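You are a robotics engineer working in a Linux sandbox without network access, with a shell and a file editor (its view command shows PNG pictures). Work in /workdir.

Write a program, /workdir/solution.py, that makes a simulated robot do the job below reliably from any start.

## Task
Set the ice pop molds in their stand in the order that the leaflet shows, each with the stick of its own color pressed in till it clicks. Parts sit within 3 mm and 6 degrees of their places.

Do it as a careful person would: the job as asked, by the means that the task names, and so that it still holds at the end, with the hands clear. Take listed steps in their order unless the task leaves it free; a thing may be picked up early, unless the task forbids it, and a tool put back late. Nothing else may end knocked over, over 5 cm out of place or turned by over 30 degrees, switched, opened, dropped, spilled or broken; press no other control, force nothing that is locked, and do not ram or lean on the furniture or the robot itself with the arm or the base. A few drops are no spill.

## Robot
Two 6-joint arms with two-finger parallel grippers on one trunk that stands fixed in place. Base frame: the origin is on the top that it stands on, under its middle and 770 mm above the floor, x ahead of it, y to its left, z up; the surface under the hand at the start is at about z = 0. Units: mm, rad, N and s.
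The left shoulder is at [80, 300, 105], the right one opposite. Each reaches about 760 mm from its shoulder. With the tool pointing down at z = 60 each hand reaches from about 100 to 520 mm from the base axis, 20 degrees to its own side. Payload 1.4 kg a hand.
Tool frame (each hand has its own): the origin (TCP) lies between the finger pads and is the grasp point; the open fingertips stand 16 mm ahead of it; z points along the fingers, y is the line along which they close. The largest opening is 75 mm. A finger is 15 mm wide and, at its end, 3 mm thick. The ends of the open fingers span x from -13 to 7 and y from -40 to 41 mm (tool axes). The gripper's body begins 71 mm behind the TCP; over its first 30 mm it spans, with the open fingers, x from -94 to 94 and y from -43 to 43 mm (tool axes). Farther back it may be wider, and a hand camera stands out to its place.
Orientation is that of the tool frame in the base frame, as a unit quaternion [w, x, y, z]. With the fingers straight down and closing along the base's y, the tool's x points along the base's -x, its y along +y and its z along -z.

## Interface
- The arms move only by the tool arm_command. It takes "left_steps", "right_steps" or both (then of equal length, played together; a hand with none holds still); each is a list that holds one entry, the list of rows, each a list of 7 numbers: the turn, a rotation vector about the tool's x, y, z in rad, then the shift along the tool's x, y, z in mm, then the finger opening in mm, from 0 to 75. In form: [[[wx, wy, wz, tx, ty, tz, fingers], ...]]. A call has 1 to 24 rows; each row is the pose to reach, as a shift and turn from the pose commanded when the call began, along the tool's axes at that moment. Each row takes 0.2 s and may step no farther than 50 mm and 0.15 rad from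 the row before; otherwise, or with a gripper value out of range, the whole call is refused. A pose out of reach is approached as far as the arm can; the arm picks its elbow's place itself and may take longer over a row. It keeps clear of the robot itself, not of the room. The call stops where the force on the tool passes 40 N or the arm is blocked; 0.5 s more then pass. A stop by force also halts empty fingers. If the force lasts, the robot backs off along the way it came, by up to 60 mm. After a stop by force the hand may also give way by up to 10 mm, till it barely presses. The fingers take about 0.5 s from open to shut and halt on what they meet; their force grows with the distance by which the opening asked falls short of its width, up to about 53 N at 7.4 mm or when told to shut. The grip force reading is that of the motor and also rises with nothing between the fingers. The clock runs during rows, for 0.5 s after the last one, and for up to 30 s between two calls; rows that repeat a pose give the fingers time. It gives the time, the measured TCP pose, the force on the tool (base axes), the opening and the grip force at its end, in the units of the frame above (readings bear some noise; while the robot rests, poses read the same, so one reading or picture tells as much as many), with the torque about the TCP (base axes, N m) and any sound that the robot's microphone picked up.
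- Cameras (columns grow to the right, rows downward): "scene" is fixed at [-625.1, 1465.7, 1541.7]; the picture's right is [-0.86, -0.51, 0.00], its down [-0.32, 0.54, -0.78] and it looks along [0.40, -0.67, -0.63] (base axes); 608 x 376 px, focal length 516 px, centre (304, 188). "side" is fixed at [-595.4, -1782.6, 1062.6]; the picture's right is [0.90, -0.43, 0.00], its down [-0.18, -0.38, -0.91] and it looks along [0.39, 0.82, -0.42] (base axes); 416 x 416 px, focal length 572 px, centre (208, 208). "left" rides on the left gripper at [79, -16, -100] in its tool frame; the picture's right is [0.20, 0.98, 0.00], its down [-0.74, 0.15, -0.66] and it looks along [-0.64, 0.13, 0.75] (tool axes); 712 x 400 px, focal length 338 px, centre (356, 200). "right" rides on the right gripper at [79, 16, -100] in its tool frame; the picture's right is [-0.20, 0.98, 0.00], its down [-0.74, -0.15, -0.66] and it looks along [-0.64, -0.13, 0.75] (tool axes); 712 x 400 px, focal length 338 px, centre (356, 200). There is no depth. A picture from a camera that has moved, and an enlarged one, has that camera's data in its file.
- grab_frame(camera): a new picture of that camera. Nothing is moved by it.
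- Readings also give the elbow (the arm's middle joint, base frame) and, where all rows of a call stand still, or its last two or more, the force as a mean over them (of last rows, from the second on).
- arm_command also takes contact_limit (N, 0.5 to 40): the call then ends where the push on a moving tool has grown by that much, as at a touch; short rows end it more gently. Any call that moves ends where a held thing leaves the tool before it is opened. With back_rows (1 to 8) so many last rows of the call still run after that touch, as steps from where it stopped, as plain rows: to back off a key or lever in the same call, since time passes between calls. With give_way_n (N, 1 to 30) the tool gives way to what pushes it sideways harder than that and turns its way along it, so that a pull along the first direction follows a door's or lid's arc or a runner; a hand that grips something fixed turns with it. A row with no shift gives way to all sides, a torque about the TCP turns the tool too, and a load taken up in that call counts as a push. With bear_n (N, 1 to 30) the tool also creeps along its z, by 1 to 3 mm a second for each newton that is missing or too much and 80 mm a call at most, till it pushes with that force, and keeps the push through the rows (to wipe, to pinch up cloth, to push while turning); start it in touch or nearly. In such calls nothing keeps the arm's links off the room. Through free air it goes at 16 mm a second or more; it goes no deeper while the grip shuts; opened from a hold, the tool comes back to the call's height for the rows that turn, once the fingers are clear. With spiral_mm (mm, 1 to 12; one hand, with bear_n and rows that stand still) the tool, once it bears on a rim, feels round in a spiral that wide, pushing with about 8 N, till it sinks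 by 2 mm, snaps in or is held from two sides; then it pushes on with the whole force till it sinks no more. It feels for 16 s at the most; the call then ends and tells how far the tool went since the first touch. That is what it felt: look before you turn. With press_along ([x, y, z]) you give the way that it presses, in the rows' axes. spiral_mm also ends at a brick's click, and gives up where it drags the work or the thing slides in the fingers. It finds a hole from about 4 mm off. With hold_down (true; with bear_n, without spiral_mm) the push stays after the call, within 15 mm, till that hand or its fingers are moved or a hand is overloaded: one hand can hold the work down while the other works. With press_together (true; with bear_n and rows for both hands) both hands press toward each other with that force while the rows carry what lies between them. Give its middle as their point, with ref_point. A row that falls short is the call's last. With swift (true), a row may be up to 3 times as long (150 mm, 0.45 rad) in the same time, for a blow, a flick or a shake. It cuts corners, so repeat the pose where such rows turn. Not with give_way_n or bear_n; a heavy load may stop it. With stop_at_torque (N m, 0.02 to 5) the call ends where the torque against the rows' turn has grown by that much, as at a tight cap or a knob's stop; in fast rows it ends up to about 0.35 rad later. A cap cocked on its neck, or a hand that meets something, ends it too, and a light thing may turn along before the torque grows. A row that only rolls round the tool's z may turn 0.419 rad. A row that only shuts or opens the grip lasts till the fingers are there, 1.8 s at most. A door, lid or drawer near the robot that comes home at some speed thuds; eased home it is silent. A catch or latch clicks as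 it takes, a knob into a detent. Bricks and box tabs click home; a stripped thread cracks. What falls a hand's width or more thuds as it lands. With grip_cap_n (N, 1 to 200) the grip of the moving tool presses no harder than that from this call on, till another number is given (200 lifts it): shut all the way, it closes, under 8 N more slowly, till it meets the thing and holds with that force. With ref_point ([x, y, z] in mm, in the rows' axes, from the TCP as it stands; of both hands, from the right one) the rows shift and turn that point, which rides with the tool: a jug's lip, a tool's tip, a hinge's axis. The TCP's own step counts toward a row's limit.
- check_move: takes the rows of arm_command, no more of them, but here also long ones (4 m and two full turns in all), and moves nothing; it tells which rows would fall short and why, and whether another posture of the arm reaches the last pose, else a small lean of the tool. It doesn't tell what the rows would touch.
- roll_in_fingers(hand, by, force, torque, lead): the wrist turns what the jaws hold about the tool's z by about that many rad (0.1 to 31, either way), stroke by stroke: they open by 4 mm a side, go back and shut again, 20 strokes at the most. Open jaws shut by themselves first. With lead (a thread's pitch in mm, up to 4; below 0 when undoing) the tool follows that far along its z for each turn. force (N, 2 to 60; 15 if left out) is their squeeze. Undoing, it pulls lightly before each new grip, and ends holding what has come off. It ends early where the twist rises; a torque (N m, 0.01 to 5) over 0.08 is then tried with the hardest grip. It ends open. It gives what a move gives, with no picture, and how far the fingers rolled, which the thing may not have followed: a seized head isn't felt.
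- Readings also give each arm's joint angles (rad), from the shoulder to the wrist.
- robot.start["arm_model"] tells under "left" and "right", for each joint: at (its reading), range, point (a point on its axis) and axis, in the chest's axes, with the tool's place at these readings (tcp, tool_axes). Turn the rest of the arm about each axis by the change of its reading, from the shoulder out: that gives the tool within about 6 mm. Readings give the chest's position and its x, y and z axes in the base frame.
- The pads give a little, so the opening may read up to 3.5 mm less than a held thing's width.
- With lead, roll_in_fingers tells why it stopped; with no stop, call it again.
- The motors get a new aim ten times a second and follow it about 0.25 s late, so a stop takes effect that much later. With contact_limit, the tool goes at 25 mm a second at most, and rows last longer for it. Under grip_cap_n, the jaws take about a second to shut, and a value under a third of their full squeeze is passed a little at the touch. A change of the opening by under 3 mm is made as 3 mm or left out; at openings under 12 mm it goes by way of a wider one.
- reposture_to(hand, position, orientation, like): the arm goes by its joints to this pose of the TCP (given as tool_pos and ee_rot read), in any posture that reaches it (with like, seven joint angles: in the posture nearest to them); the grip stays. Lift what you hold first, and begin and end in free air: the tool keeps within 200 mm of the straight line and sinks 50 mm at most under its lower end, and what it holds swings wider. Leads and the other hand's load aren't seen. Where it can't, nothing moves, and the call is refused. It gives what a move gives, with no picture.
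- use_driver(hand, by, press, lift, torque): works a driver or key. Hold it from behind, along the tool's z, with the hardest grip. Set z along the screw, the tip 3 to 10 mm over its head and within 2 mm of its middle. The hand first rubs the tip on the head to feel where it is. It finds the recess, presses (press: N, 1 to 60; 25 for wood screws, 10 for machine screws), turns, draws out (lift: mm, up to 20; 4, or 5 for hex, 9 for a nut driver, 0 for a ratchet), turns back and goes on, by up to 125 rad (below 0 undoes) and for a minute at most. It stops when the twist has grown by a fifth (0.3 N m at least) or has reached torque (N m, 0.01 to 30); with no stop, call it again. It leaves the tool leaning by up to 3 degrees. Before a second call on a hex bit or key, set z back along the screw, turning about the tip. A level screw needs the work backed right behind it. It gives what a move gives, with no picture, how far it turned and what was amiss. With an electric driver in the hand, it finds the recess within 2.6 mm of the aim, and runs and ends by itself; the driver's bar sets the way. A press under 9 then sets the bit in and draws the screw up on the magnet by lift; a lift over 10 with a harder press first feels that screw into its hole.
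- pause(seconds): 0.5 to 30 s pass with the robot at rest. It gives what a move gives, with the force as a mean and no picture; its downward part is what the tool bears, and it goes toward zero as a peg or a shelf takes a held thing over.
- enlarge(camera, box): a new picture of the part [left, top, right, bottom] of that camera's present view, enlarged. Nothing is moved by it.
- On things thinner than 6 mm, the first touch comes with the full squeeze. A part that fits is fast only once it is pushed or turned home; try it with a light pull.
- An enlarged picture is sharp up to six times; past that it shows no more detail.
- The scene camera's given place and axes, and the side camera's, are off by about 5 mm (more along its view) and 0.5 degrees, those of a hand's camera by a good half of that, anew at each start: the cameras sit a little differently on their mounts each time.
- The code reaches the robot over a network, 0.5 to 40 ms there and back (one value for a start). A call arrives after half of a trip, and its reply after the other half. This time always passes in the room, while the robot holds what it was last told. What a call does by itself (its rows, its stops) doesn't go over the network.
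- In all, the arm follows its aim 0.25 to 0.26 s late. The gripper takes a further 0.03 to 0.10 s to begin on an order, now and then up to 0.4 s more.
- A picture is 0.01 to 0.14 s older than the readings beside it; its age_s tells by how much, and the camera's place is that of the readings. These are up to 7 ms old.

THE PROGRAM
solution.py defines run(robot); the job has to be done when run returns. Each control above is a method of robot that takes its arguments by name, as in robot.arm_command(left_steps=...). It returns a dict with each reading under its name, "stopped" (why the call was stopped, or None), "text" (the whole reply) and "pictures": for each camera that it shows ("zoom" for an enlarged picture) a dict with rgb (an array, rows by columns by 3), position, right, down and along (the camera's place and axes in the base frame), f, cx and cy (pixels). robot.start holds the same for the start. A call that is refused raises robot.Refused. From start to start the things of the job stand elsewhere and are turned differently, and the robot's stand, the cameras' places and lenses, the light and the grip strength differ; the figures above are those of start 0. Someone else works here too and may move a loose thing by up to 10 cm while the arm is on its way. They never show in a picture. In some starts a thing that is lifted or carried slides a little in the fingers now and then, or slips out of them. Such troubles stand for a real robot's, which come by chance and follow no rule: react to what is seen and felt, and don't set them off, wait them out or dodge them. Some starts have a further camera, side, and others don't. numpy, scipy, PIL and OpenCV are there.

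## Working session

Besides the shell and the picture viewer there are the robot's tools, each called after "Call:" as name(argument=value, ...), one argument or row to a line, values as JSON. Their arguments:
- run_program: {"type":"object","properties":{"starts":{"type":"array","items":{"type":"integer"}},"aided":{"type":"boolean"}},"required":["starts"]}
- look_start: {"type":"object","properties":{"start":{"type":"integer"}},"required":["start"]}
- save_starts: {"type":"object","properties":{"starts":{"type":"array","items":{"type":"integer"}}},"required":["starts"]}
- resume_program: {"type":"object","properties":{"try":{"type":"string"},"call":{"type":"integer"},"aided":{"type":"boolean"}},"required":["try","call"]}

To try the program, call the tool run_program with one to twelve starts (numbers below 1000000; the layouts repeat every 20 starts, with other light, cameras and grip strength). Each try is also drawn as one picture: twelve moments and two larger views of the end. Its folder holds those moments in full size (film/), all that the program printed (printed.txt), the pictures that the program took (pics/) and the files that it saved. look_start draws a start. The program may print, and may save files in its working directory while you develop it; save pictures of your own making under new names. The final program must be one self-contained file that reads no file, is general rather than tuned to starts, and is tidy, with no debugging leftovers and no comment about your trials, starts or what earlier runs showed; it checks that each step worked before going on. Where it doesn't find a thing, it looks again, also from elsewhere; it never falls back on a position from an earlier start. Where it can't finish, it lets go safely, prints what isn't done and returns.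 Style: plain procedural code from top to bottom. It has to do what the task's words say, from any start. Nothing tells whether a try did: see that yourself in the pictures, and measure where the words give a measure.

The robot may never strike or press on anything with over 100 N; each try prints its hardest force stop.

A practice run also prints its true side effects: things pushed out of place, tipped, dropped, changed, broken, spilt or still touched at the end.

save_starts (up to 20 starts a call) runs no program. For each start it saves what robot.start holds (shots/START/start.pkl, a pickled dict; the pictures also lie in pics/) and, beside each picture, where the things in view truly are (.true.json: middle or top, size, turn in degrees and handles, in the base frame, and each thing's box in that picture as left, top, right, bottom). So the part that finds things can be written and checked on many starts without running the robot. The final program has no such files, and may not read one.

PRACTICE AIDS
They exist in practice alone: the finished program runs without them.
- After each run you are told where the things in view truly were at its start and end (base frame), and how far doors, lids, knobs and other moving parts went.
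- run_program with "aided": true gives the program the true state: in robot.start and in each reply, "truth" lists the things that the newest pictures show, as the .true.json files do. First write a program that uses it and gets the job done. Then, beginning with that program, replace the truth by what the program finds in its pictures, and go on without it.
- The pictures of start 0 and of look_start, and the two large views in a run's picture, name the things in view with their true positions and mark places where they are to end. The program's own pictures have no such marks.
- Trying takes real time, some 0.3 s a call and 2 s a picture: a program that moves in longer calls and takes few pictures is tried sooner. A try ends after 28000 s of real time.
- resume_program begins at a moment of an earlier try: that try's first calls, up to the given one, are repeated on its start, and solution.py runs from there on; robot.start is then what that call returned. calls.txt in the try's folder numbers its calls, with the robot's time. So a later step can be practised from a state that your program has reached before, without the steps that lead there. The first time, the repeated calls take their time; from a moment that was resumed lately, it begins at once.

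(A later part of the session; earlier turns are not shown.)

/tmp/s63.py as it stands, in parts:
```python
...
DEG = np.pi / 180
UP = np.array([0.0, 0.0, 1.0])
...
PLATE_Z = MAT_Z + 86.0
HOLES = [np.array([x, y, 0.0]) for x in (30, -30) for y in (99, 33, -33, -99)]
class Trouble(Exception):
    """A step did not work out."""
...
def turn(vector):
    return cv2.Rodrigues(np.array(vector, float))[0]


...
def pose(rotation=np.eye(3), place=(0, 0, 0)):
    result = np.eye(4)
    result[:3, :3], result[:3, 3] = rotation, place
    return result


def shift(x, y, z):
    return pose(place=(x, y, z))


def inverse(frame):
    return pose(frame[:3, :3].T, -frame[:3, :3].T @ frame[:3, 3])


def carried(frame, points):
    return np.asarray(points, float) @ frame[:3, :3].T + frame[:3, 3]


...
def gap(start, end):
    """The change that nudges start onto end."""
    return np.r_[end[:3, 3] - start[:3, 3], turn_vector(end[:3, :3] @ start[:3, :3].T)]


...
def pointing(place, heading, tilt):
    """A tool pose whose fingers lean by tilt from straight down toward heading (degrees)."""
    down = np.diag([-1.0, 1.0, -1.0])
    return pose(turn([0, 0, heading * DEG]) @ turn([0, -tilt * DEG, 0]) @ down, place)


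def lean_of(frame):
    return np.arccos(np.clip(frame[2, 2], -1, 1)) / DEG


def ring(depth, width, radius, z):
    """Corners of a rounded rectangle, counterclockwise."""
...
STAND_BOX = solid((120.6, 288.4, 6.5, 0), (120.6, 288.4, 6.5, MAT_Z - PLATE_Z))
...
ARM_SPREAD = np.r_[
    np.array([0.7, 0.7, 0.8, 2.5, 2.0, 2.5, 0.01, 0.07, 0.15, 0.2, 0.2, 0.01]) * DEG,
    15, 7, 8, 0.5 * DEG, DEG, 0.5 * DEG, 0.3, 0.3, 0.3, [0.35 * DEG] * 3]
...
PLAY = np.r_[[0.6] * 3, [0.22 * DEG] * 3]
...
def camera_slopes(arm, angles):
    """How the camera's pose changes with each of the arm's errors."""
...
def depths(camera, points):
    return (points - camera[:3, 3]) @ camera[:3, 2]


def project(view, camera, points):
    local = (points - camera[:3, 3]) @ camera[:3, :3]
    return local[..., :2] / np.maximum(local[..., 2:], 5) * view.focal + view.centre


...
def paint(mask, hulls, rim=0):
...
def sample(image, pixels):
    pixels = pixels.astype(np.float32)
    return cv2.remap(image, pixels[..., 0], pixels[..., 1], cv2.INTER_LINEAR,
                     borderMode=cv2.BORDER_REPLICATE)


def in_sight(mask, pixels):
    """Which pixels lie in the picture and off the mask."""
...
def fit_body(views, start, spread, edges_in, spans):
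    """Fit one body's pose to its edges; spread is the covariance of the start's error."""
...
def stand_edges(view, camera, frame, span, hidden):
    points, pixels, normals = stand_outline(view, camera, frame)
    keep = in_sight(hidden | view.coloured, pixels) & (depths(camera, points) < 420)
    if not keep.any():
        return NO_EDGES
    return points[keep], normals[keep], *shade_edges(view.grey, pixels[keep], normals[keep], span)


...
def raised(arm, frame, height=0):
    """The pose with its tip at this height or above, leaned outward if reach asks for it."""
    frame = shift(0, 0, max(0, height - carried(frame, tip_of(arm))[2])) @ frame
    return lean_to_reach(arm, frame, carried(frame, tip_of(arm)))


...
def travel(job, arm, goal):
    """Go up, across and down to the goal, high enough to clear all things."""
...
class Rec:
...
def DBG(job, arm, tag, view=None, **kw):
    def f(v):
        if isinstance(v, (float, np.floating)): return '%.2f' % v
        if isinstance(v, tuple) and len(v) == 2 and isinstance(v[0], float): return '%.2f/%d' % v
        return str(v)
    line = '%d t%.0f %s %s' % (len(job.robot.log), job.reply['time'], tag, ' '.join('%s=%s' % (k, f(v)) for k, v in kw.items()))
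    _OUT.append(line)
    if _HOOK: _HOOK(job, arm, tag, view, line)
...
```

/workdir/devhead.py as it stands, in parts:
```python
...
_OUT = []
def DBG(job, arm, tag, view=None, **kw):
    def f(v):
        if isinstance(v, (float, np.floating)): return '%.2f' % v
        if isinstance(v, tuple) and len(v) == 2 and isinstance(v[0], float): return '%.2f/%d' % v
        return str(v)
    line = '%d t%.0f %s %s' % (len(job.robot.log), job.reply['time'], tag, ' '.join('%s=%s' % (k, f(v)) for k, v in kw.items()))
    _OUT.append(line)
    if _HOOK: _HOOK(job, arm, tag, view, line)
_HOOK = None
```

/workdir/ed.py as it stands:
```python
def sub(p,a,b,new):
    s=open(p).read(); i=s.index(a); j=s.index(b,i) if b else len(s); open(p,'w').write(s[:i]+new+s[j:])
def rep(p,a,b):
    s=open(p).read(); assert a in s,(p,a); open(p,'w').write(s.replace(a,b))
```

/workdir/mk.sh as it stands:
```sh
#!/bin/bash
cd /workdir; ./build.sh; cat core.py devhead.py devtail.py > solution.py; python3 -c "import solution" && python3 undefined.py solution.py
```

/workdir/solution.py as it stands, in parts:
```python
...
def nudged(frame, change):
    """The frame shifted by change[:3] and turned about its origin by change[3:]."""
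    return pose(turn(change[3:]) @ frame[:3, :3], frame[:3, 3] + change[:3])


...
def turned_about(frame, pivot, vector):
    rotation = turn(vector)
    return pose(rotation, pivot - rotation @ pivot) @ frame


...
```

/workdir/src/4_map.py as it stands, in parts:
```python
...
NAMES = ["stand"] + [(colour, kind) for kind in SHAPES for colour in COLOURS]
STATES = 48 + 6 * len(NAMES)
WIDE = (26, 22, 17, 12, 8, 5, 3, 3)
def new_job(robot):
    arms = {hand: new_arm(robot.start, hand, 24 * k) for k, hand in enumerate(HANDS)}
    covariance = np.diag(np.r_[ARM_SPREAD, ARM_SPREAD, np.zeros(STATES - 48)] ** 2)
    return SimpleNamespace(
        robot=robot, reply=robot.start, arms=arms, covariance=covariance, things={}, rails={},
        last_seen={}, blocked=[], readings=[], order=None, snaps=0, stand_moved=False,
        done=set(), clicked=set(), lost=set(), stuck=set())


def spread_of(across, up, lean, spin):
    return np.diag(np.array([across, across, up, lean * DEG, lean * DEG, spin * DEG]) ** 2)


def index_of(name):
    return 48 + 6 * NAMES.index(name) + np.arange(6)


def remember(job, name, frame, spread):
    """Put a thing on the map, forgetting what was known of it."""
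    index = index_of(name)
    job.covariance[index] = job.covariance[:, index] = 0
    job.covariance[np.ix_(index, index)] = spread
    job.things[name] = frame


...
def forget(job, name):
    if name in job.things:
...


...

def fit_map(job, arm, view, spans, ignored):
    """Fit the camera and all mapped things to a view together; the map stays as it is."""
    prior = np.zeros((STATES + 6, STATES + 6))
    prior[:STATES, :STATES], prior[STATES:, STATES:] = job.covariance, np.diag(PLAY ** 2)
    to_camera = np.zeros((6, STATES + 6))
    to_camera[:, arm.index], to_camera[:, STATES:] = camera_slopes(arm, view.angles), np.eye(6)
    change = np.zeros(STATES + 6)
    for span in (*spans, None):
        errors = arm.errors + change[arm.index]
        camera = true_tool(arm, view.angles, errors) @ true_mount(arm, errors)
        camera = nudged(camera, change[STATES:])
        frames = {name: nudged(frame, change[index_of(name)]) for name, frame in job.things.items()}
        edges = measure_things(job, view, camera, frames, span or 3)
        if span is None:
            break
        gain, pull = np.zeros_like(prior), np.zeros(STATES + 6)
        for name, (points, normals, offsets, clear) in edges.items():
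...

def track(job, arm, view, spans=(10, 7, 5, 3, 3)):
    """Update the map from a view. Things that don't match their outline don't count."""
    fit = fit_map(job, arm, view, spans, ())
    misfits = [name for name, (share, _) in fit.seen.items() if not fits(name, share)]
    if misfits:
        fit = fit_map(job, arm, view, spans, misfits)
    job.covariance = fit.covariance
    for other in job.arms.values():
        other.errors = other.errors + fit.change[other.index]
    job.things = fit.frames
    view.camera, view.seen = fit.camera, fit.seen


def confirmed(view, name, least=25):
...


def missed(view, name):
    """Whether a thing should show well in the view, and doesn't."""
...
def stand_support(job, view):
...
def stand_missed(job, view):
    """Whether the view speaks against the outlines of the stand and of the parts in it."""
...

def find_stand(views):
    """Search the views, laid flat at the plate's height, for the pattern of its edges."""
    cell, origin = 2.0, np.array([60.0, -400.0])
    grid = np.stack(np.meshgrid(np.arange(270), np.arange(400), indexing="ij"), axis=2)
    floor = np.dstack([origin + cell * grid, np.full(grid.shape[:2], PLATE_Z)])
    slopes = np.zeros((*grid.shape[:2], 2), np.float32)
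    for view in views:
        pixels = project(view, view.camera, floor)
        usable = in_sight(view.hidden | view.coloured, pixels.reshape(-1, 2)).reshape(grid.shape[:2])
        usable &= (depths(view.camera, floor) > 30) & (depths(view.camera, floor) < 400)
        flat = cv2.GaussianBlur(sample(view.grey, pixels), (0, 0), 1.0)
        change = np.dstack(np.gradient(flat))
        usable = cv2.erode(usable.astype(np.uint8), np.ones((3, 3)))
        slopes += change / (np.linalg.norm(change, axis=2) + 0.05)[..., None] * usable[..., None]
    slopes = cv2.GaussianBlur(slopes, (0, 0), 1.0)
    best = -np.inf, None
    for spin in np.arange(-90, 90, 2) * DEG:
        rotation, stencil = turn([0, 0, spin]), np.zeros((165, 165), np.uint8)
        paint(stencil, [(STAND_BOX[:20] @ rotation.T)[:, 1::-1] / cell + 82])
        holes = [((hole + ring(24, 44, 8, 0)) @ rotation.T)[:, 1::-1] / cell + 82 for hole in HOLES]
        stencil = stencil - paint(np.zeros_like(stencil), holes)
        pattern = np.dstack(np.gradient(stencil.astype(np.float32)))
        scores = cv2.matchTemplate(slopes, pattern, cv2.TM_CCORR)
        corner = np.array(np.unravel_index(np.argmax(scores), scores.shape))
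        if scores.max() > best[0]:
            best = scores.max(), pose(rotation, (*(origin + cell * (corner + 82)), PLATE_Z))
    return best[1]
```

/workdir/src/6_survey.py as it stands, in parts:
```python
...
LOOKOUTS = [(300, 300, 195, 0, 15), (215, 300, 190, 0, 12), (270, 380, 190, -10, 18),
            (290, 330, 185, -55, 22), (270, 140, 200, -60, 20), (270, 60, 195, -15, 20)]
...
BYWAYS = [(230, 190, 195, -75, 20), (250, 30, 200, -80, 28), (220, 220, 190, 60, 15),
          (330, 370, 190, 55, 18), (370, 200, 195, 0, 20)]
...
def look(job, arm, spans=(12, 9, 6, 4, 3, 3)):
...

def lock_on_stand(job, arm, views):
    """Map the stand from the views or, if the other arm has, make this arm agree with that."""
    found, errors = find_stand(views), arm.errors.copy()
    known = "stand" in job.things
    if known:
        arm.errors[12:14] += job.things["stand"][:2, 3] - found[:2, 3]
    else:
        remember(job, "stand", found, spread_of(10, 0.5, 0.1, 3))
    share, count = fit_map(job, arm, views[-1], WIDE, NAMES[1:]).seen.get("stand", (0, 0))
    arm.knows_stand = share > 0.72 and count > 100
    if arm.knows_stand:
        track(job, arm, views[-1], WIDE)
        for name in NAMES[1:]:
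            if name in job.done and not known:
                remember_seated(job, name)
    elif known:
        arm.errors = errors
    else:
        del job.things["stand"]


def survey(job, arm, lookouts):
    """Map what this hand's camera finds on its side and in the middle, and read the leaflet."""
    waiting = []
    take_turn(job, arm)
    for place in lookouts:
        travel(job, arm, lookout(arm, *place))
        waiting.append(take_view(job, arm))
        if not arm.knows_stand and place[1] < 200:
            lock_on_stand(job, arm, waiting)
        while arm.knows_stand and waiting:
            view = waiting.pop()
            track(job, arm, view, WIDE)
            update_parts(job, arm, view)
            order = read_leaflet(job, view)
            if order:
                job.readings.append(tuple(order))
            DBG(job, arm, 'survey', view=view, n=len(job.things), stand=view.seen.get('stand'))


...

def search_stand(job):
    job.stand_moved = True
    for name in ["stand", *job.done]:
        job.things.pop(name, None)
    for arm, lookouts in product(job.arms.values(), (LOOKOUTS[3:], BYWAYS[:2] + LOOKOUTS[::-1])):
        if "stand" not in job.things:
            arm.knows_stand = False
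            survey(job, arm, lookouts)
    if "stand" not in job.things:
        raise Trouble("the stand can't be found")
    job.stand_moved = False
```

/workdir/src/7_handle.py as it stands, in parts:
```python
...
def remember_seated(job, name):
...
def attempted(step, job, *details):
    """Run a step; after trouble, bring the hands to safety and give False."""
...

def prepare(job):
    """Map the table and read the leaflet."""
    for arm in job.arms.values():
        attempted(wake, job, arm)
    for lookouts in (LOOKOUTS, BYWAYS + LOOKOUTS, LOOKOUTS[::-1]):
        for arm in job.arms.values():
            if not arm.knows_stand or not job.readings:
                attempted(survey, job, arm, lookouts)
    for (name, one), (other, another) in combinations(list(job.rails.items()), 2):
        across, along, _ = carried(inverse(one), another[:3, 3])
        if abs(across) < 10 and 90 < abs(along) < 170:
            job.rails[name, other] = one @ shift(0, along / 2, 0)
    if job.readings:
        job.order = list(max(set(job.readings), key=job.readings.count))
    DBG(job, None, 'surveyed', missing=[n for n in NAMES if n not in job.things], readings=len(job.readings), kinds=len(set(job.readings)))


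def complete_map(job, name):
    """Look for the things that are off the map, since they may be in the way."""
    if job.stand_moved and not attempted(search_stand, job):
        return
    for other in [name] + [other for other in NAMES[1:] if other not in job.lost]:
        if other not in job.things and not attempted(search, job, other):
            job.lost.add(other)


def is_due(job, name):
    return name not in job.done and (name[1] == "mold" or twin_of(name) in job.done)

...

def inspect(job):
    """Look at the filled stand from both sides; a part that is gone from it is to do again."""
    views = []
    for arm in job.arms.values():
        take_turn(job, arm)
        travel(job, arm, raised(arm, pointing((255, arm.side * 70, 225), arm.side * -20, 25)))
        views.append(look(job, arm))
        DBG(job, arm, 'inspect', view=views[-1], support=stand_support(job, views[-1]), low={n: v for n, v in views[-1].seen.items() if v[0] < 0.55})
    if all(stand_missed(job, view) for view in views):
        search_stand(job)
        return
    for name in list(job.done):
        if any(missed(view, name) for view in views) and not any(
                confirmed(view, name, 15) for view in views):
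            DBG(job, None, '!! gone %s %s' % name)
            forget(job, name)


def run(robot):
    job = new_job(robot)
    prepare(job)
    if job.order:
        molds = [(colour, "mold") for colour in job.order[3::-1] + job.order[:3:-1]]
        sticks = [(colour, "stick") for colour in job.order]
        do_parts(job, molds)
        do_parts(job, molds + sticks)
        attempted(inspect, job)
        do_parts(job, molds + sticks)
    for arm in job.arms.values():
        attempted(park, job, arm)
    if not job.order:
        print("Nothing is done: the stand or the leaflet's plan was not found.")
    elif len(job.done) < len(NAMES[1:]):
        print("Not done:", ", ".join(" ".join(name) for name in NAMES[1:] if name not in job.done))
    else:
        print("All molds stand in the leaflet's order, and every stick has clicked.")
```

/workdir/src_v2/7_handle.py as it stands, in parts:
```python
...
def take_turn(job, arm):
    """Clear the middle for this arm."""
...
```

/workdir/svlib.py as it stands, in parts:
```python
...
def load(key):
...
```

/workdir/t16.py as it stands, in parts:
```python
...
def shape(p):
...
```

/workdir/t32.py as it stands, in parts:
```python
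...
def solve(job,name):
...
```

```bash
cd /workdir && export OMP_NUM_THREADS=1 OPENBLAS_NUM_THREADS=1 && cp -r src src_v5 && cat > /tmp/e.py <<'E'
from ed import *
p='src/4_map.py'
sub(p,'def find_stand(views):',None,'''def stand_guesses(view, height):
    """The poses at this height at which the view, laid flat, best shows the plate's pattern."""
    cell, origin = 2.0, np.array([60.0, -400.0])
    grid = np.stack(np.meshgrid(np.arange(270), np.arange(400), indexing="ij"), axis=2)
    floor = np.dstack([origin + cell * grid, np.full(grid.shape[:2], height)])
    pixels, away = project(view, view.camera, floor), depths(view.camera, floor)
    usable = in_sight(view.hidden | view.coloured, pixels.reshape(-1, 2)).reshape(away.shape)
    usable = cv2.erode((usable & (away > 30) & (away < 400)).astype(np.uint8), np.ones((3, 3)))
    slopes = np.dstack(np.gradient(cv2.GaussianBlur(sample(view.grey, pixels), (0, 0), 1.0)))
    slopes *= (usable / (np.linalg.norm(slopes, axis=2) + 0.05))[..., None]
    slopes = cv2.GaussianBlur(slopes, (0, 0), 1.0)
    spins, scores = np.arange(-90, 90, 3) * DEG, []
    for spin in spins:
        plate, *holes = (
            (corners @ turn(spin * UP).T)[:, 1::-1] / cell + 82
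            for corners in [STAND_BOX[:20]] + [hole + ring(24, 44, 8, 0) for hole in HOLES])
        stencil = paint(np.zeros((165, 165), np.uint8), [plate])
        stencil = stencil - paint(np.zeros_like(stencil), holes)
        pattern = np.dstack(np.gradient(stencil.astype(np.float32)))
        scores.append(cv2.matchTemplate(slopes, pattern, cv2.TM_CCORR))
    best, best_spin = np.max(scores, axis=0), spins[np.argmax(scores, axis=0)]
    peaks = np.argwhere(best == cv2.dilate(best, np.ones((15, 15))))
    return [pose(turn(best_spin[tuple(at)] * UP), (*(origin + cell * (at + 82)), height))
            for at in sorted(peaks, key=lambda at: -best[tuple(at)])[:8]]


def find_stand(view):
    """The stand's pose as the camera makes it out, with the arm's errors in it, or None."""
    def edges_in(view, frame, span):
        return stand_edges(view, view.camera, frame, span, view.hidden)

    fits = [fit_body([view], guess, spread_of(10, 8, 3, 3), edges_in, WIDE[1:])
            for offset in (0, -12, 12, -24, 24) for guess in stand_guesses(view, PLATE_Z + offset)]
    fits = [fit for fit in fits if len(edges_in(view, fit[1], 3)[0]) > 200]
    share, frame = max(fits, key=lambda fit: fit[0], default=(0, None))
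    DBG(None, None, 'stand', fits=fits)
    return frame if share > 0.72 else None
''')
E
python3 /tmp/e.py; ./mk.sh; cat > t42.py <<'E'
from svlib import *
import sys
got={}
S.DBG=lambda j,a,t,**k: got.update(k)
for key in sorted(D,key=int)[int(sys.argv[1])::2]:
    job,views=load(key); line=key
    for h,arm in job.arms.items():
        for k in (4,5):
            t=time.time(); S.find_stand(views[h][k]); F=got['fits']
            o=sorted(range(len(F)),key=lambda i:-F[i][0]); s,f=F[o[0]]
            same=[i for i in o if np.linalg.norm(F[i][1][:3,3]-f[:3,3])<6]
            other=max([F[i][0] for i in o if np.linalg.norm(F[i][1][:3,3]-f[:3,3])>25],default=0)
            line+=' |%s%d%4.0f%4.0f%4.0f l%.0f %.2f x%d o%.2f'%(h[0],k,*(f[:3,3]-[325,10,95]),S.lean_of(f),s,len(same),other)
    print(line,'%.1fs'%(time.time()-t),flush=True)
E
(python3 t42.py 0 > /tmp/a0 & python3 t42.py 1 > /tmp/a1; wait); cat /tmp/a0 /tmp/a1
```

```text
4 |l4  -6 -11   6 l2 0.98 x4 o0.78 |l5  -7 -10   2 l2 0.89 x3 o0.77 |r4   4 -15  -8 l4 0.96 x3 o0.71 |r5   5 -13  -4 l2 0.84 x4 o0.79 2.7s
6 |l4  -2  -8   7 l3 0.92 x3 o0.75 |l5  -4 -10   3 l3 0.87 x3 o0.77 |r4  -6 -16 -16 l4 0.94 x3 o0.73 |r5  -1 -22 -13 l5 0.89 x3 o0.81 2.8s
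8 |l4  -1  -2  -1 l1 0.94 x4 o0.76 |l5  -1  -2  -1 l0 0.91 x3 o0.76 |r4  -6  16  14 l4 0.94 x4 o0.69 |r5  -6  18   9 l3 0.86 x4 o0.83 2.6s
10 |l4  -7  12 -14 l5 0.88 x3 o0.79 |l5  -1  16 -10 l4 0.85 x3 o0.73 |r4  10   4   7 l4 0.93 x4 o0.66 |r5   6  11  10 l4 0.86 x3 o0.81 2.6s
12 |l4  -0   3  -3 l1 0.86 x4 o0.82 |l5   1   1  -2 l0 0.85 x3 o0.75 |r4  -3  -2   1 l3 0.94 x3 o0.73 |r5  -4   0  -1 l3 0.80 x3 o0.77 2.9s
40 |l4  -3  -2   1 l3 0.91 x4 o0.76 |l5  -4  -2  -1 l2 0.87 x3 o0.77 |r4  -5 -27 -24 l7 0.85 x3 o0.75 |r5   5 -32 -16 l7 0.78 x3 o0.71 2.7s
42 |l4   3   2  -2 l2 0.89 x5 o0.79 |l5   5   1   2 l2 0.88 x3 o0.79 |r4  -3 -10 -15 l5 0.86 x3 o0.77 |r5   4 -12  -9 l6 0.81 x4 o0.76 2.7s
53 |l4   0 -10   7 l3 0.92 x5 o0.80 |l5   1 -13   7 l3 0.88 x3 o0.82 |r4   8  11  18 l4 0.93 x3 o0.55 |r5   4  21  16 l6 0.81 x2 o0.78 2.8s
63 |l4  -5   7  -9 l5 0.98 x3 o0.89 |l5  -2  11  -8 l4 0.85 x3 o0.73 |r4  -6 -27 -23 l7 0.95 x3 o0.83 |r5   1 -33 -17 l6 0.81 x2 o0.74 2.6s
65 |l4  -6  -5  -0 l1 0.97 x5 o0.83 |l5  -4  -1  -1 l1 0.91 x3 o0.82 |r4  10  -1   3 l2 0.79 x4 o0.55 |r5   6   4   3 l2 0.88 x3 o0.79 2.7s
5 |l4  -5  -5   0 l1 0.97 x4 o0.78 |l5  -4  -1  -2 l1 0.91 x4 o0.83 |r4   8   1   4 l2 0.93 x4 o0.70 |r5   5   5   5 l2 0.87 x3 o0.81 2.7s
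7 |l4  -1  14 -11 l5 0.97 x4 o0.85 |l5   0  16  -9 l3 0.86 x3 o0.79 |r4  -7   6   6 l3 0.97 x4 o0.73 |r5  -7   4   1 l3 0.92 x3 o0.84 2.6s
9 |l4   1  -5   2 l1 0.89 x4 o0.73 |l5   1  -6   2 l1 0.88 x3 o0.80 |r4   0 -10  -7 l3 0.86 x3 o0.64 |r5   3  -9  -5 l2 0.86 x4 o0.80 2.7s
11 |l4   1   0  -2 l1 0.91 x4 o0.81 |l5   2  -0  -2 l2 0.94 x3 o0.82 |r4 -11  -2  -7 l3 0.92 x4 o0.65 |r5  -7  -6  -8 l3 0.89 x4 o0.83 2.7s
13 |l4   1 -12   6 l2 0.97 x5 o0.86 |l5   1 -13   6 l2 0.86 x3 o0.77 |r4  12  13  17 l4 0.95 x3 o0.65 |r5   4  21  16 l5 0.87 x3 o0.85 2.7s
41 |l4  -3 -16  11 l3 0.98 x5 o0.75 |l5  -4 -17   7 l3 0.88 x4 o0.77 |r4   7  -5  -2 l1 0.95 x4 o0.72 |r5   5   0   1 l1 0.86 x4 o0.82 2.7s
43 |l4  -9   8  -9 l5 0.95 x3 o0.86 |l5  -4  11  -8 l4 0.80 x3 o0.70 |r4  -7 -29 -23 l8 0.95 x3 o0.84 |r5   1 -34 -17 l6 0.80 x2 o0.72 2.6s
54 |l4  -7   0  -2 l3 0.99 x3 o0.89 |l5  -6   1  -4 l3 0.90 x4 o0.78 |r4  -8 -15 -16 l6 0.92 x3 o0.75 |r5  -4 -19 -14 l5 0.82 x3 o0.73 2.8s
64 |l4  -4 -10   6 l2 0.98 x4 o0.87 |l5  -6  -9   1 l2 0.92 x3 o0.83 |r4   4 -13  -8 l4 0.93 x3 o0.76 |r5   4 -12  -4 l2 0.91 x4 o0.86 2.7s
```

```bash
cd /workdir && export OMP_NUM_THREADS=1 OPENBLAS_NUM_THREADS=1 && cat > t43.py <<'E'
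from svlib import *
import sys
got={}
S.DBG=lambda j,a,t,**k: got.update(k)
out={}
for key in sorted(D,key=int)[int(sys.argv[1])::2]:
    job,views=load(key)
    for h,arm in job.arms.items():
        for k in (3,4,5):
            v=views[h][k]; S.find_stand(v); F=got['fits']
            out[key,h,k]=[(s,len(S.stand_edges(v,v.camera,f,3,v.hidden)[0]),f) for s,f in F]
pickle.dump(out,open('/tmp/f%s.pkl'%sys.argv[1],'wb'))
E
(python3 t43.py 0 & python3 t43.py 1; wait); cat > t44.py <<'E'
import pickle,numpy as np
O={**pickle.load(open('/tmp/f0.pkl','rb')),**pickle.load(open('/tmp/f1.pkl','rb'))}
for w in (0,1,2,3):
  for h in ('left','right'):
    for k in (3,4,5):
        R=[]
        for key,F in O.items():
            if key[1:]!=(h,k): continue
            sc=lambda t:t[1]*(t[0]-w*(1-t[0]))
            good=[t for t in F if np.linalg.norm(t[2][:2,3]-[325,10])<40 and abs(t[2][1,0])<.2]
            bad=[t for t in F if np.linalg.norm(t[2][:2,3]-[325,10])>=40]
            g=max(map(sc,good),default=-999); b=max(map(sc,bad),default=-999)
            R.append((g,b,g-b))
        R=np.array(R); print(w,h,k,'good %4.0f..%4.0f bad max %4.0f'%(R[:,0].min(),R[:,0].max(),R[:,1].max()),'margins',np.sort(R[:,2])[:6].round())
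E
python3 t44.py
```

```text
0 left 3 good -999..-999 bad max  100 margins [-1099. -1097. -1096. -1090. -1090. -1090.]
0 left 4 good  275.. 337 bad max  296 margins [10. 11. 15. 16. 16. 18.]
0 left 5 good  411.. 518 bad max  379 margins [113. 121. 122. 129. 133. 135.]
0 right 3 good -999..-999 bad max   96 margins [-1095. -1087. -1084. -1081. -1079. -1078.]
0 right 4 good  217.. 295 bad max  279 margins [14. 15. 15. 16. 16. 16.]
0 right 5 good  354.. 485 bad max  368 margins [ 78.  92.  92.  97. 100. 103.]
1 left 3 good -999..-999 bad max  -19 margins [-980. -971. -968. -968. -967. -952.]
1 left 4 good  229.. 327 bad max  218 margins [71. 75. 83. 84. 87. 88.]
1 left 5 good  310.. 485 bad max  299 margins [132. 143. 153. 159. 159. 161.]
1 right 3 good -999..-999 bad max  -22 margins [-977. -951. -941. -941. -940. -932.]
1 right 4 good  158.. 287 bad max  224 margins [ 57.  79.  81.  91.  92. 101.]
1 right 5 good  268.. 427 bad max  281 margins [ 88. 103. 115. 116. 116. 124.]
2 left 3 good -999..-999 bad max -135 margins [-864. -856. -850. -838. -834. -826.]
2 left 4 good  183.. 317 bad max  141 margins [ 91. 131. 132. 139. 139. 146.]
2 left 5 good  209.. 452 bad max  220 margins [142. 173. 178. 183. 183. 187.]
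2 right 3 good -999..-999 bad max -140 margins [-859. -826. -808. -806. -803. -796.]
2 right 4 good  100.. 279 bad max  169 margins [ 98. 115. 141. 142. 165. 167.]
2 right 5 good  172.. 382 bad max  224 margins [ 83. 101. 112. 123. 127. 128.]
3 left 3 good -999..-999 bad max -251 margins [-748. -741. -732. -709. -701. -699.]
3 left 4 good  137.. 307 bad max  118 margins [ 82. 140. 147. 156. 170. 172.]
3 left 5 good  108.. 419 bad max  142 margins [152. 169. 192. 203. 206. 207.]
3 right 3 good -999..-999 bad max -258 margins [-741. -700. -676. -671. -665. -660.]
3 right 4 good   41.. 271 bad max  114 margins [118. 139. 203. 204. 239. 240.]
3 right 5 good   63.. 339 bad max  169 margins [ 79.  99. 101. 116. 123. 128.]
```

```bash
cd /workdir && export OMP_NUM_THREADS=1 OPENBLAS_NUM_THREADS=1 && cat > /tmp/e.py <<'E'
from ed import *
p='src/4_map.py'
sub(p,'    fits = [fit_body([view], guess',None,'''    best = 25, None
    for offset in (0, -12, 12, -24, 24):
        for guess in stand_guesses(view, PLATE_Z + offset):
            share, frame = fit_body([view], guess, spread_of(10, 8, 3, 3), edges_in, WIDE[1:])
            score = (share - 0.6) * len(edges_in(view, frame, 3)[0])
            best = max(best, (score, frame), key=lambda match: match[0])
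    DBG(None, None, 'stand', score=best[0])
    return best[1]
''')
rep(p,'''def fit_map(job, arm, view, spans, ignored):
''','''def fit_map(job, arm, view, spans, ignored, start=0):
''')
rep(p,'''    change = np.zeros(STATES + 6)
    for span in (*spans, None):''','''    change = np.zeros(STATES + 6)
    change[:STATES] = start
    for span in (*spans, None):''')
rep(p,'''def track(job, arm, view, spans=(10, 7, 5, 3, 3)):''','''def track(job, arm, view, spans=(10, 7, 5, 3, 3), start=0):''')
rep(p,'''    fit = fit_map(job, arm, view, spans, ())
    misfits''','''    fit = fit_map(job, arm, view, spans, (), start)
    misfits''')
rep(p,'''fit = fit_map(job, arm, view, spans, misfits)''','''fit = fit_map(job, arm, view, spans, misfits, start)''')
rep(p,'''    covariance = np.diag(np.r_[ARM_SPREAD, ARM_SPREAD, np.zeros(STATES - 48)] ** 2)
''','')
rep(p,'''robot=robot, reply=robot.start, arms=arms, covariance=covariance, things={}, rails={},''','''robot=robot, reply=robot.start, arms=arms, covariance=None, things={}, rails={},''')
p='src/6_survey.py'
sub(p,'def lock_on_stand(','def survey(','''def lock_on_stand(job, arm, view):
    """Map the stand from a view or, if the other arm has, make this arm agree with that."""
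    found, known = find_stand(view), "stand" in job.things
    if found is None:
        return
    if not known:
        level = turn(np.arctan2(found[1, 0], found[0, 0]) * UP)
        remember(job, "stand", pose(level, (*found[:2, 3], PLATE_Z)), spread_of(30, 0.5, 0.1, 8))
    at_stand = np.eye(6)
    at_stand[:3, 3:] = np.cross(np.eye(3), found[:3, 3] - view.camera[:3, 3]).T
    slopes = np.zeros((6, STATES))
    slopes[:, arm.index] = -at_stand @ camera_slopes(arm, view.angles)
    slopes[:, index_of("stand")] = np.eye(6)
    miss = gap(job.things["stand"], found)
    pull = np.linalg.solve(slopes @ job.covariance @ slopes.T + np.diag(PLAY ** 2), miss)
    start = job.covariance @ slopes.T @ pull
    share = fit_map(job, arm, view, WIDE[2:], NAMES[1:], start).seen.get("stand", (0, 0))[0]
    arm.knows_stand = share > 0.68 and miss @ pull < 40
    DBG(job, arm, 'lock', share=share, maha=miss @ pull, miss=miss * [1, 1, 1, 57, 57, 57])
    if arm.knows_stand:
        track(job, arm, view, WIDE[2:], start)
        for name in NAMES[1:]:
            if name in job.done and not known:
                remember_seated(job, name)
    elif not known:
        del job.things["stand"]


''')
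rep(p,'lock_on_stand(job, arm, waiting)','lock_on_stand(job, arm, waiting[-1])')
sub(p,'def search_stand(',None,'''def map_table(job):
    """Map all things afresh, from more places if the stand or the leaflet is hard to make out."""
    job.things, job.stand_moved = {}, True
    job.covariance = np.diag(np.r_[ARM_SPREAD, ARM_SPREAD, np.zeros(STATES - 48)] ** 2)
    for arm in job.arms.values():
        arm.knows_stand = False
    for lookouts in (LOOKOUTS, BYWAYS + LOOKOUTS, LOOKOUTS[::-1]):
        for arm in job.arms.values():
            if not arm.knows_stand or not job.readings:
                attempted(survey, job, arm, lookouts)
    for (name, one), (other, another) in combinations(list(job.rails.items()), 2):
        across, along, _ = carried(inverse(one), another[:3, 3])
        if name in NAMES and other in NAMES and abs(across) < 10 and 90 < abs(along) < 170:
            job.rails[name, other] = one @ shift(0, along / 2, 0)
    DBG(job, None, 'surveyed', missing=[n for n in NAMES if n not in job.things], readings=len(job.readings), kinds=len(set(job.readings)))
    if not all(arm.knows_stand for arm in job.arms.values()):
        raise Trouble("the stand can't be found")
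    job.stand_moved = False
''')
p='src/7_handle.py'
sub(p,'def prepare(job):','def complete_map(','''def prepare(job):
    """Map the table and read the leaflet."""
    for arm in job.arms.values():
        attempted(wake, job, arm)
    if attempted(map_table, job) and job.readings:
        job.order = list(max(set(job.readings), key=job.readings.count))


def inspect(job):
    """Look at the stand from both sides: it may have been moved, or parts may be gone from it."""
    views = []
    for arm in job.arms.values():
        take_turn(job, arm)
        travel(job, arm, raised(arm, pointing((255, arm.side * 70, 225), arm.side * -20, 25)))
        views.append(look(job, arm))
        DBG(job, arm, 'inspect', view=views[-1], support=stand_support(job, views[-1]), low={n: v for n, v in views[-1].seen.items() if v[0] < 0.55})
    job.stand_moved = any(stand_missed(job, view) for view in views)
    if job.stand_moved:
        map_table(job)
        return
    for name in list(job.done):
        if any(missed(view, name) for view in views) and not any(
                confirmed(view, name, 15) for view in views):
            DBG(job, None, '!! gone %s %s' % name)
            forget(job, name)


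''')
rep(p,'attempted(search_stand, job)','attempted(inspect, job)')
s=open(p).read(); i=s.rindex('def inspect(job):'); j=s.index('def run(robot):'); open(p,'w').write(s[:i]+s[j:])
E
python3 /tmp/e.py; sed -i 's/    line = .%d t%.0f %s %s. % (len(job.robot.log), job.reply\[.time.\], tag,/    line = "%d t%.0f %s %s" % (len(job.robot.log) if job else 0, job.reply["time"] if job else 0, tag,/; s/    if _HOOK: _HOOK/    if _HOOK and job: _HOOK/' devhead.py; ./mk.sh; cat > t45.py <<'E'
from svlib import *
import sys
TR={('green','mold'):(237,230),('purple','mold'):(237,305),('orange','mold'):(237,380),('red','mold'):(315,230),('teal','mold'):(315,380),('blue','mold'):(393,230),('yellow','mold'):(393,305),('pink','mold'):(393,380),
('red','stick'):(237,-360),('pink','stick'):(237,-285),('teal','stick'):(236,-210),('blue','stick'):(316,-360),('yellow','stick'):(316,-210),('green','stick'):(392,-360),('orange','stick'):(392,-285),('purple','stick'):(392,-210),'stand':(325,10)}
S.take_turn=lambda *a:None; S.travel=lambda *a:None; S.lookout=lambda *a:None
for key in sorted(D,key=int)[int(sys.argv[1])::2]:
    job,views=load(key); S._OUT.clear()
    it={h:iter(v) for h,v in views.items()}
    tv=S.take_view
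    def take(job,arm):
        try: return next(it[arm.hand])
        except StopIteration: raise S.Trouble('none')
    S.take_view=take; S.get_clear=lambda job:None
    try: S.map_table(job)
    except S.Trouble as e: print(e)
    S.take_view=tv
    E=np.array([job.things[n][:2,3]-TR[n] for n in TR if n in job.things])
    print(key,' '.join(l.split(' ',2)[2].split(' miss=')[0].replace('share=','').replace('stand score=','s') for l in S._OUT if ' survey ' not in l and 'surveyed' not in l),'missing',[n for n in TR if n not in job.things],'err',E.mean(0),np.abs(E-E.mean(0)).max(0),len(job.readings),len(set(job.readings)),flush=True)
E
(python3 t45.py 0 > /tmp/a0 & python3 t45.py 1 > /tmp/a1; wait); cat /tmp/a0 /tmp/a1
```

```text
4 s115.80 lock 0.97 maha=1.19 s108.00 lock 0.96 maha=6.96 missing [] err [-1.5 -1.4] [2.7 1.6] 5 1
6 s102.20 lock 0.92 maha=1.98 s101.00 lock 0.94 maha=5.39 missing [] err [-1.7  3. ] [3.7 1.5] 5 1
8 s105.20 lock 0.94 maha=0.07 s98.20 lock 0.94 maha=4.58 missing [('pink', 'stick')] err [-2.1 -0.8] [4.2 1.7] 6 1
10 s93.80 lock 0.88 maha=2.98 s88.80 lock 0.93 maha=2.64 missing [] err [ 7.1 -1. ] [2.6 5.8] 5 1
12 s82.40 lock 0.86 maha=0.11 s95.40 lock 0.94 maha=3.02 missing [] err [-0.5 -2.2] [3.2 2.4] 6 1
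40 s96.60 lock 0.90 maha=1.52 s78.75 lock 0.84 maha=11.15 missing [('orange', 'stick')] err [4.3 5. ] [4.7 2. ] 5 1
42 s95.00 lock 0.88 maha=0.58 s79.14 lock 0.85 maha=10.25 missing [] err [-0.   0.3] [1.8 2.3] 6 1
53 s103.60 lock 0.92 maha=0.94 s86.80 lock 0.90 maha=3.38 missing [] err [-10.1  -4.9] [4.1 3.2] 5 1
63 s120.20 lock 0.97 maha=3.45 s106.45 lock 0.94 maha=8.34 missing [('orange', 'stick')] err [11.9  1.8] [2.6 2.4] 7 1
65 s128.80 lock 0.97 maha=0.17 s51.61 lock 0.79 maha=2.37 missing [] err [-0.3 -2.8] [5.9 1.9] 6 1
5 s117.00 lock 0.97 maha=0.21 s97.00 lock 0.93 maha=1.83 missing [] err [-0.4 -3. ] [4.9 2. ] 5 1
7 s123.40 lock 0.97 maha=2.63 s113.20 lock 0.97 maha=3.73 missing [] err [7.8 1.5] [2.7 1.2] 6 1
9 s90.40 lock 0.88 maha=0.16 s72.40 lock 0.86 maha=2.27 missing [] err [ 0.1 -2.3] [1.8 2.2] 6 1
11 s102.40 lock 0.91 maha=0.17 s96.20 lock 0.91 maha=3.66 missing [] err [ 1.8 -2.8] [3.6 1.8] 7 1
13 s114.60 lock 0.97 maha=0.83 s94.60 lock 0.94 maha=4.54 missing [] err [-8.2 -6.8] [4.9 2.4] 5 1
41 s119.38 lock 0.98 maha=1.35 s103.40 lock 0.95 maha=1.26 missing [] err [-7.6 -1.6] [1.3 1.7] 4 1
43 s115.80 lock 0.96 maha=3.72 s109.60 lock 0.95 maha=9.55 missing [] err [9.7 2.2] [3.3 2.6] 6 1
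54 s123.60 lock 0.98 maha=1.88 s96.20 lock 0.92 maha=6.08 missing [] err [4.6 1.3] [3.1 1.9] 8 1
64 s121.20 lock 0.98 maha=0.99 s100.80 lock 0.93 maha=6.71 missing [('orange', 'stick')] err [-0.  -0.5] [2.6 1.3] 6 1
```

```bash
cd /workdir && sed -i 's/miss @ pull < 40/miss @ pull < 30/' src/6_survey.py && cat > fake.py <<'E'

_pick0, _enter0, _frng, _faked = pick, enter_seat, [], set()
def _rg(job):
    if not _frng: _frng.append(np.random.default_rng(%(seed)d + int(abs(job.robot.start['left_tool_pos'][0] * 10 + job.robot.start['right_tool_pos'][1] * 1000))))
    return _frng[0]
_seat0 = seat_part
def seat_part(job, name, attempt):
    rng = _rg(job)
    if name not in _faked:
        _faked.add(name)
        u = rng.random()
        if u < %(pp)s:
            for _ in range(200):
                a, d = rng.uniform(0, 6.3), rng.choice([8, 15, 25, 40, 70, 100])
                f = nudged(job.things[name], np.array([d * np.cos(a), d * np.sin(a), 0, 0, 0, rng.normal() * 0.3]))
                if 200 < f[0, 3] < 400 and abs(f[1, 3]) < 420 and min(np.linalg.norm((f[:3, 3] - g[:3, 3])[:2]) for n, g in job.things.items() if n != name) > 60 and abs(f[1, 3]) > 195:
                    DBG(job, None, '!! FAKE %%s %%s' %% name, d=f[:3, 3] - job.things[name][:3, 3]); job.things[name] = f; break
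        elif u < %(pp)s + %(ps)s:
            a, d = rng.uniform(0, 6.3), rng.choice([8, 15, 25, 40, 60])
            m = turned_about(shift(d * np.cos(a), 0.5 * d * np.sin(a), 0), job.things['stand'][:3, 3], [0, 0, rng.normal() * 0.08])
            DBG(job, None, '!! FAKE stand', d=gap(job.things['stand'], m @ job.things['stand']) * [1, 1, 1, 57, 57, 57], done=len(job.done))
            for n in ['stand', *job.done]: job.things[n] = m @ job.things[n]
    return _seat0(job, name, attempt)
E
cat > mkfake.sh <<'E'
#!/bin/bash
cd /workdir; ./mk.sh; python3 -c "
open('solution.py','a').write(open('fake.py').read() % dict(pp=$1,ps=$2,seed=${3:-0}))"; python3 -c "import solution"
E
chmod +x mkfake.sh; ./mkfake.sh 0.3 0.2 1
```

```text
(no output)
```

Call:
run_program(
  starts=[15,16,17,18],
  aided=true,
)

```text
start 15: the program ran to its end; ended at 1016 s after 812 calls; force stops 0; side effects: none; picture: runs/037_start15/film.png
truly, at the start (base frame, mm): red ice pop mold middle [315.0, 230.0, 53.0], turned -90.0 degrees; orange ice pop mold middle [237.0, 380.0, 53.0], turned -90.0 degrees; yellow ice pop mold middle [393.0, 305.0, 53.0], turned -90.0 degrees; green ice pop mold middle [237.0, 230.0, 53.0], turned -90.0 degrees; teal ice pop mold middle [315.0, 380.0, 53.0], turned -90.0 degrees; blue ice pop mold middle [393.0, 230.0, 53.0], turned -90.0 degrees; purple ice pop mold middle [237.0, 305.0, 53.0], turned -90.0 degrees; pink ice pop mold middle [393.0, 380.0, 53.0], turned -90.0 degrees; red ice pop stick middle [237.0, -360.0, 66.0], turned -90.0 degrees; orange ice pop stick middle [392.0, -286.0, 66.0], turned -90.0 degrees; yellow ice pop stick middle [316.0, -210.0, 66.0], turned -90.0 degrees; green ice pop stick middle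 [392.0, -360.0, 66.0], turned -90.0 degrees; teal ice pop stick middle [236.0, -210.0, 66.0], turned -90.0 degrees; blue ice pop stick middle [316.0, -360.0, 66.0], turned -90.0 degrees; purple ice pop stick middle [392.0, -210.0, 66.0], turned -90.0 degrees; pink ice pop stick middle [237.0, -285.0, 66.0], turned -90.0 degrees
truly, at the end (base frame, mm): red ice pop mold middle [355.0, 108.0, 61.0], turned -90.0 degrees; orange ice pop mold middle [355.0, 43.0, 61.0], turned -90.0 degrees; yellow ice pop mold middle [356.0, -23.0, 61.0], turned -90.0 degrees; green ice pop mold middle [355.0, -90.0, 61.0], turned -89.0 degrees; teal ice pop mold middle [295.0, 108.0, 61.0], turned -90.0 degrees; blue ice pop mold middle [296.0, 43.0, 61.0], turned -89.0 degrees; purple ice pop mold middle [296.0, -23.0, 61.0], turned -89.0 degrees; pink ice pop mold middle [295.0, -89.0, 61.0], turned -91.0 degrees; red ice pop stick middle [355.0, 109.0, 97.0], turned -91.0 degrees; orange ice pop stick middle [355.0, 42.0, 96.0], turned -89.0 degrees; yellow ice pop stick middle [356.0, -23.0, 97.0], turned -90.0 degrees; green ice pop stick middle [356.0, -90.0, 96.0], turned -86.0 degrees; teal ice pop stick middle [294.0, 109.0, 97.0], turned -91.0 degrees; blue ice pop stick middle [296.0, 43.0, 97.0], turned -86.0 degrees; purple ice pop stick middle [296.0, -23.0, 96.0], turned -88.0 degrees; pink ice pop stick middle [295.0, -89.0, 97.0], turned -91.0 degrees
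All molds stand in the leaflet's order, and every stick has clicked.

start 16: the program ran to its end; ended at 653 s after 542 calls; force stops 0; side effects: none; picture: runs/037_start16/film.png
truly, at the start (base frame, mm): red ice pop mold middle [315.0, 230.0, 53.0], turned -90.0 degrees; orange ice pop mold middle [237.0, 380.0, 53.0], turned -90.0 degrees; yellow ice pop mold middle [393.0, 305.0, 53.0], turned -90.0 degrees; green ice pop mold middle [237.0, 230.0, 53.0], turned -90.0 degrees; teal ice pop mold middle [315.0, 380.0, 53.0], turned -90.0 degrees; blue ice pop mold middle [393.0, 230.0, 53.0], turned -90.0 degrees; purple ice pop mold middle [237.0, 305.0, 53.0], turned -90.0 degrees; pink ice pop mold middle [393.0, 380.0, 53.0], turned -90.0 degrees; red ice pop stick middle [237.0, -360.0, 66.0], turned -90.0 degrees; orange ice pop stick middle [392.0, -285.0, 66.0], turned -90.0 degrees; yellow ice pop stick middle [316.0, -210.0, 66.0], turned -90.0 degrees; green ice pop stick middle [392.0, -360.0, 66.0], turned -90.0 degrees; teal ice pop stick middle [236.0, -210.0, 66.0], turned -90.0 degrees; blue ice pop stick middle [316.0, -360.0, 66.0], turned -90.0 degrees; purple ice pop stick middle [392.0, -210.0, 66.0], turned -90.0 degrees; pink ice pop stick middle [237.0, -285.0, 66.0], turned -90.0 degrees
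truly, at the end (base frame, mm): red ice pop mold middle [355.0, 108.0, 61.0], turned -90.0 degrees; orange ice pop mold middle [355.0, 42.0, 61.0], turned -89.0 degrees; yellow ice pop mold middle [356.0, -23.0, 61.0], turned -90.0 degrees; green ice pop mold middle [356.0, -89.0, 61.0], turned -90.0 degrees; teal ice pop mold middle [295.0, 109.0, 61.0], turned -90.0 degrees; blue ice pop mold middle [295.0, 42.0, 61.0], turned -90.0 degrees; purple ice pop mold middle [296.0, -22.0, 61.0], turned -90.0 degrees; pink ice pop mold middle [295.0, -90.0, 61.0], turned -91.0 degrees; red ice pop stick middle [355.0, 108.0, 97.0], turned -91.0 degrees; orange ice pop stick middle [355.0, 42.0, 96.0], turned -88.0 degrees; yellow ice pop stick middle [356.0, -23.0, 97.0], turned -91.0 degrees; green ice pop stick middle [356.0, -89.0, 96.0], turned -90.0 degrees; teal ice pop stick middle [295.0, 109.0, 96.0], turned -91.0 degrees; blue ice pop stick middle [295.0, 43.0, 96.0], turned -91.0 degrees; purple ice pop stick middle [296.0, -23.0, 96.0], turned -90.0 degrees; pink ice pop stick middle [295.0, -89.0, 96.0], turned -91.0 degrees
All molds stand in the leaflet's order, and every stick has clicked.

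start 17: the program ran to its end; ended at 1166 s after 907 calls; force stops 0; side effects: none; picture: runs/037_start17/film.png
truly, at the start (base frame, mm): red ice pop mold middle [315.0, 230.0, 53.0], turned -90.0 degrees; orange ice pop mold middle [237.0, 380.0, 53.0], turned -90.0 degrees; yellow ice pop mold middle [393.0, 305.0, 53.0], turned -90.0 degrees; green ice pop mold middle [237.0, 230.0, 53.0], turned -90.0 degrees; teal ice pop mold middle [315.0, 380.0, 53.0], turned -90.0 degrees; blue ice pop mold middle [393.0, 230.0, 53.0], turned -90.0 degrees; purple ice pop mold middle [237.0, 305.0, 53.0], turned -90.0 degrees; pink ice pop mold middle [393.0, 380.0, 53.0], turned -90.0 degrees; red ice pop stick middle [237.0, -360.0, 66.0], turned -90.0 degrees; orange ice pop stick middle [392.0, -285.0, 66.0], turned -90.0 degrees; yellow ice pop stick middle [316.0, -210.0, 66.0], turned -90.0 degrees; green ice pop stick middle [392.0, -360.0, 66.0], turned -90.0 degrees; teal ice pop stick middle [236.0, -210.0, 66.0], turned -90.0 degrees; blue ice pop stick middle [316.0, -360.0, 66.0], turned -90.0 degrees; purple ice pop stick middle [392.0, -210.0, 66.0], turned -90.0 degrees; pink ice pop stick middle [237.0, -285.0, 66.0], turned -90.0 degrees
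truly, at the end (base frame, mm): red ice pop mold middle [354.0, 108.0, 61.0], turned -90.0 degrees; orange ice pop mold middle [354.0, 42.0, 61.0], turned -90.0 degrees; yellow ice pop mold middle [354.0, -23.0, 61.0], turned -90.0 degrees; green ice pop mold middle [354.0, -89.0, 61.0], turned -90.0 degrees; teal ice pop mold middle [295.0, 108.0, 61.0], turned -92.0 degrees; blue ice pop mold middle [294.0, 43.0, 61.0], turned -90.0 degrees; purple ice pop mold middle [294.0, -24.0, 61.0], turned -90.0 degrees; pink ice pop mold middle [295.0, -90.0, 61.0], turned -89.0 degrees; red ice pop stick middle [354.0, 108.0, 97.0], turned -88.0 degrees; orange ice pop stick middle [354.0, 41.0, 97.0], turned -89.0 degrees; yellow ice pop stick middle [354.0, -24.0, 97.0], turned -92.0 degrees; green ice pop stick middle [354.0, -90.0, 97.0], turned -88.0 degrees; teal ice pop stick middle [295.0, 108.0, 97.0], turned -93.0 degrees; blue ice pop stick middle [294.0, 43.0, 96.0], turned -90.0 degrees; purple ice pop stick middle [294.0, -24.0, 96.0], turned -90.0 degrees; pink ice pop stick middle [295.0, -90.0, 96.0], turned -90.0 degrees
All molds stand in the leaflet's order, and every stick has clicked.

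start 18: the program ran to its end; ended at 1064 s after 2960 calls; force stops 0; side effects: none; picture: runs/037_start18/film.png
truly, at the start (base frame, mm): red ice pop mold middle [315.0, 230.0, 53.0], turned -90.0 degrees; orange ice pop mold middle [237.0, 380.0, 53.0], turned -90.0 degrees; yellow ice pop mold middle [393.0, 305.0, 53.0], turned -90.0 degrees; green ice pop mold middle [237.0, 230.0, 53.0], turned -90.0 degrees; teal ice pop mold middle [315.0, 380.0, 53.0], turned -90.0 degrees; blue ice pop mold middle [393.0, 230.0, 53.0], turned -90.0 degrees; purple ice pop mold middle [237.0, 305.0, 53.0], turned -90.0 degrees; pink ice pop mold middle [393.0, 380.0, 53.0], turned -90.0 degrees; red ice pop stick middle [237.0, -360.0, 66.0], turned -90.0 degrees; orange ice pop stick middle [393.0, -285.0, 66.0], turned -90.0 degrees; yellow ice pop stick middle [316.0, -210.0, 66.0], turned -90.0 degrees; green ice pop stick middle [392.0, -360.0, 66.0], turned -90.0 degrees; teal ice pop stick middle [236.0, -210.0, 66.0], turned -90.0 degrees; blue ice pop stick middle [316.0, -360.0, 66.0], turned -90.0 degrees; purple ice pop stick middle [392.0, -210.0, 66.0], turned -90.0 degrees; pink ice pop stick middle [237.0, -285.0, 66.0], turned -90.0 degrees
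truly, at the end (base frame, mm): red ice pop mold middle [354.0, 109.0, 61.0], turned -89.0 degrees; orange ice pop mold middle [354.0, 43.0, 61.0], turned -90.0 degrees; yellow ice pop mold middle [355.0, -23.0, 61.0], turned -90.0 degrees; green ice pop mold middle [354.0, -89.0, 61.0], turned -91.0 degrees; teal ice pop mold middle [294.0, 110.0, 61.0], turned -90.0 degrees; blue ice pop mold middle [295.0, 42.0, 61.0], turned -90.0 degrees; purple ice pop mold middle [295.0, -22.0, 61.0], turned -90.0 degrees; pink ice pop mold middle [295.0, -89.0, 61.0], turned -90.0 degrees; red ice pop stick middle [354.0, 108.0, 97.0], turned -88.0 degrees; orange ice pop stick middle [354.0, 43.0, 96.0], turned -90.0 degrees; yellow ice pop stick middle [355.0, -22.0, 96.0], turned -89.0 degrees; green ice pop stick middle [354.0, -90.0, 96.0], turned -90.0 degrees; teal ice pop stick middle [294.0, 109.0, 96.0], turned -89.0 degrees; blue ice pop stick middle [295.0, 43.0, 96.0], turned -91.0 degrees; purple ice pop stick middle [265.0, -147.0, 29.0], turned 40.0 degrees; pink ice pop stick middle [295.0, -89.0, 97.0], turned -89.0 degrees
Not done: purple stick
```

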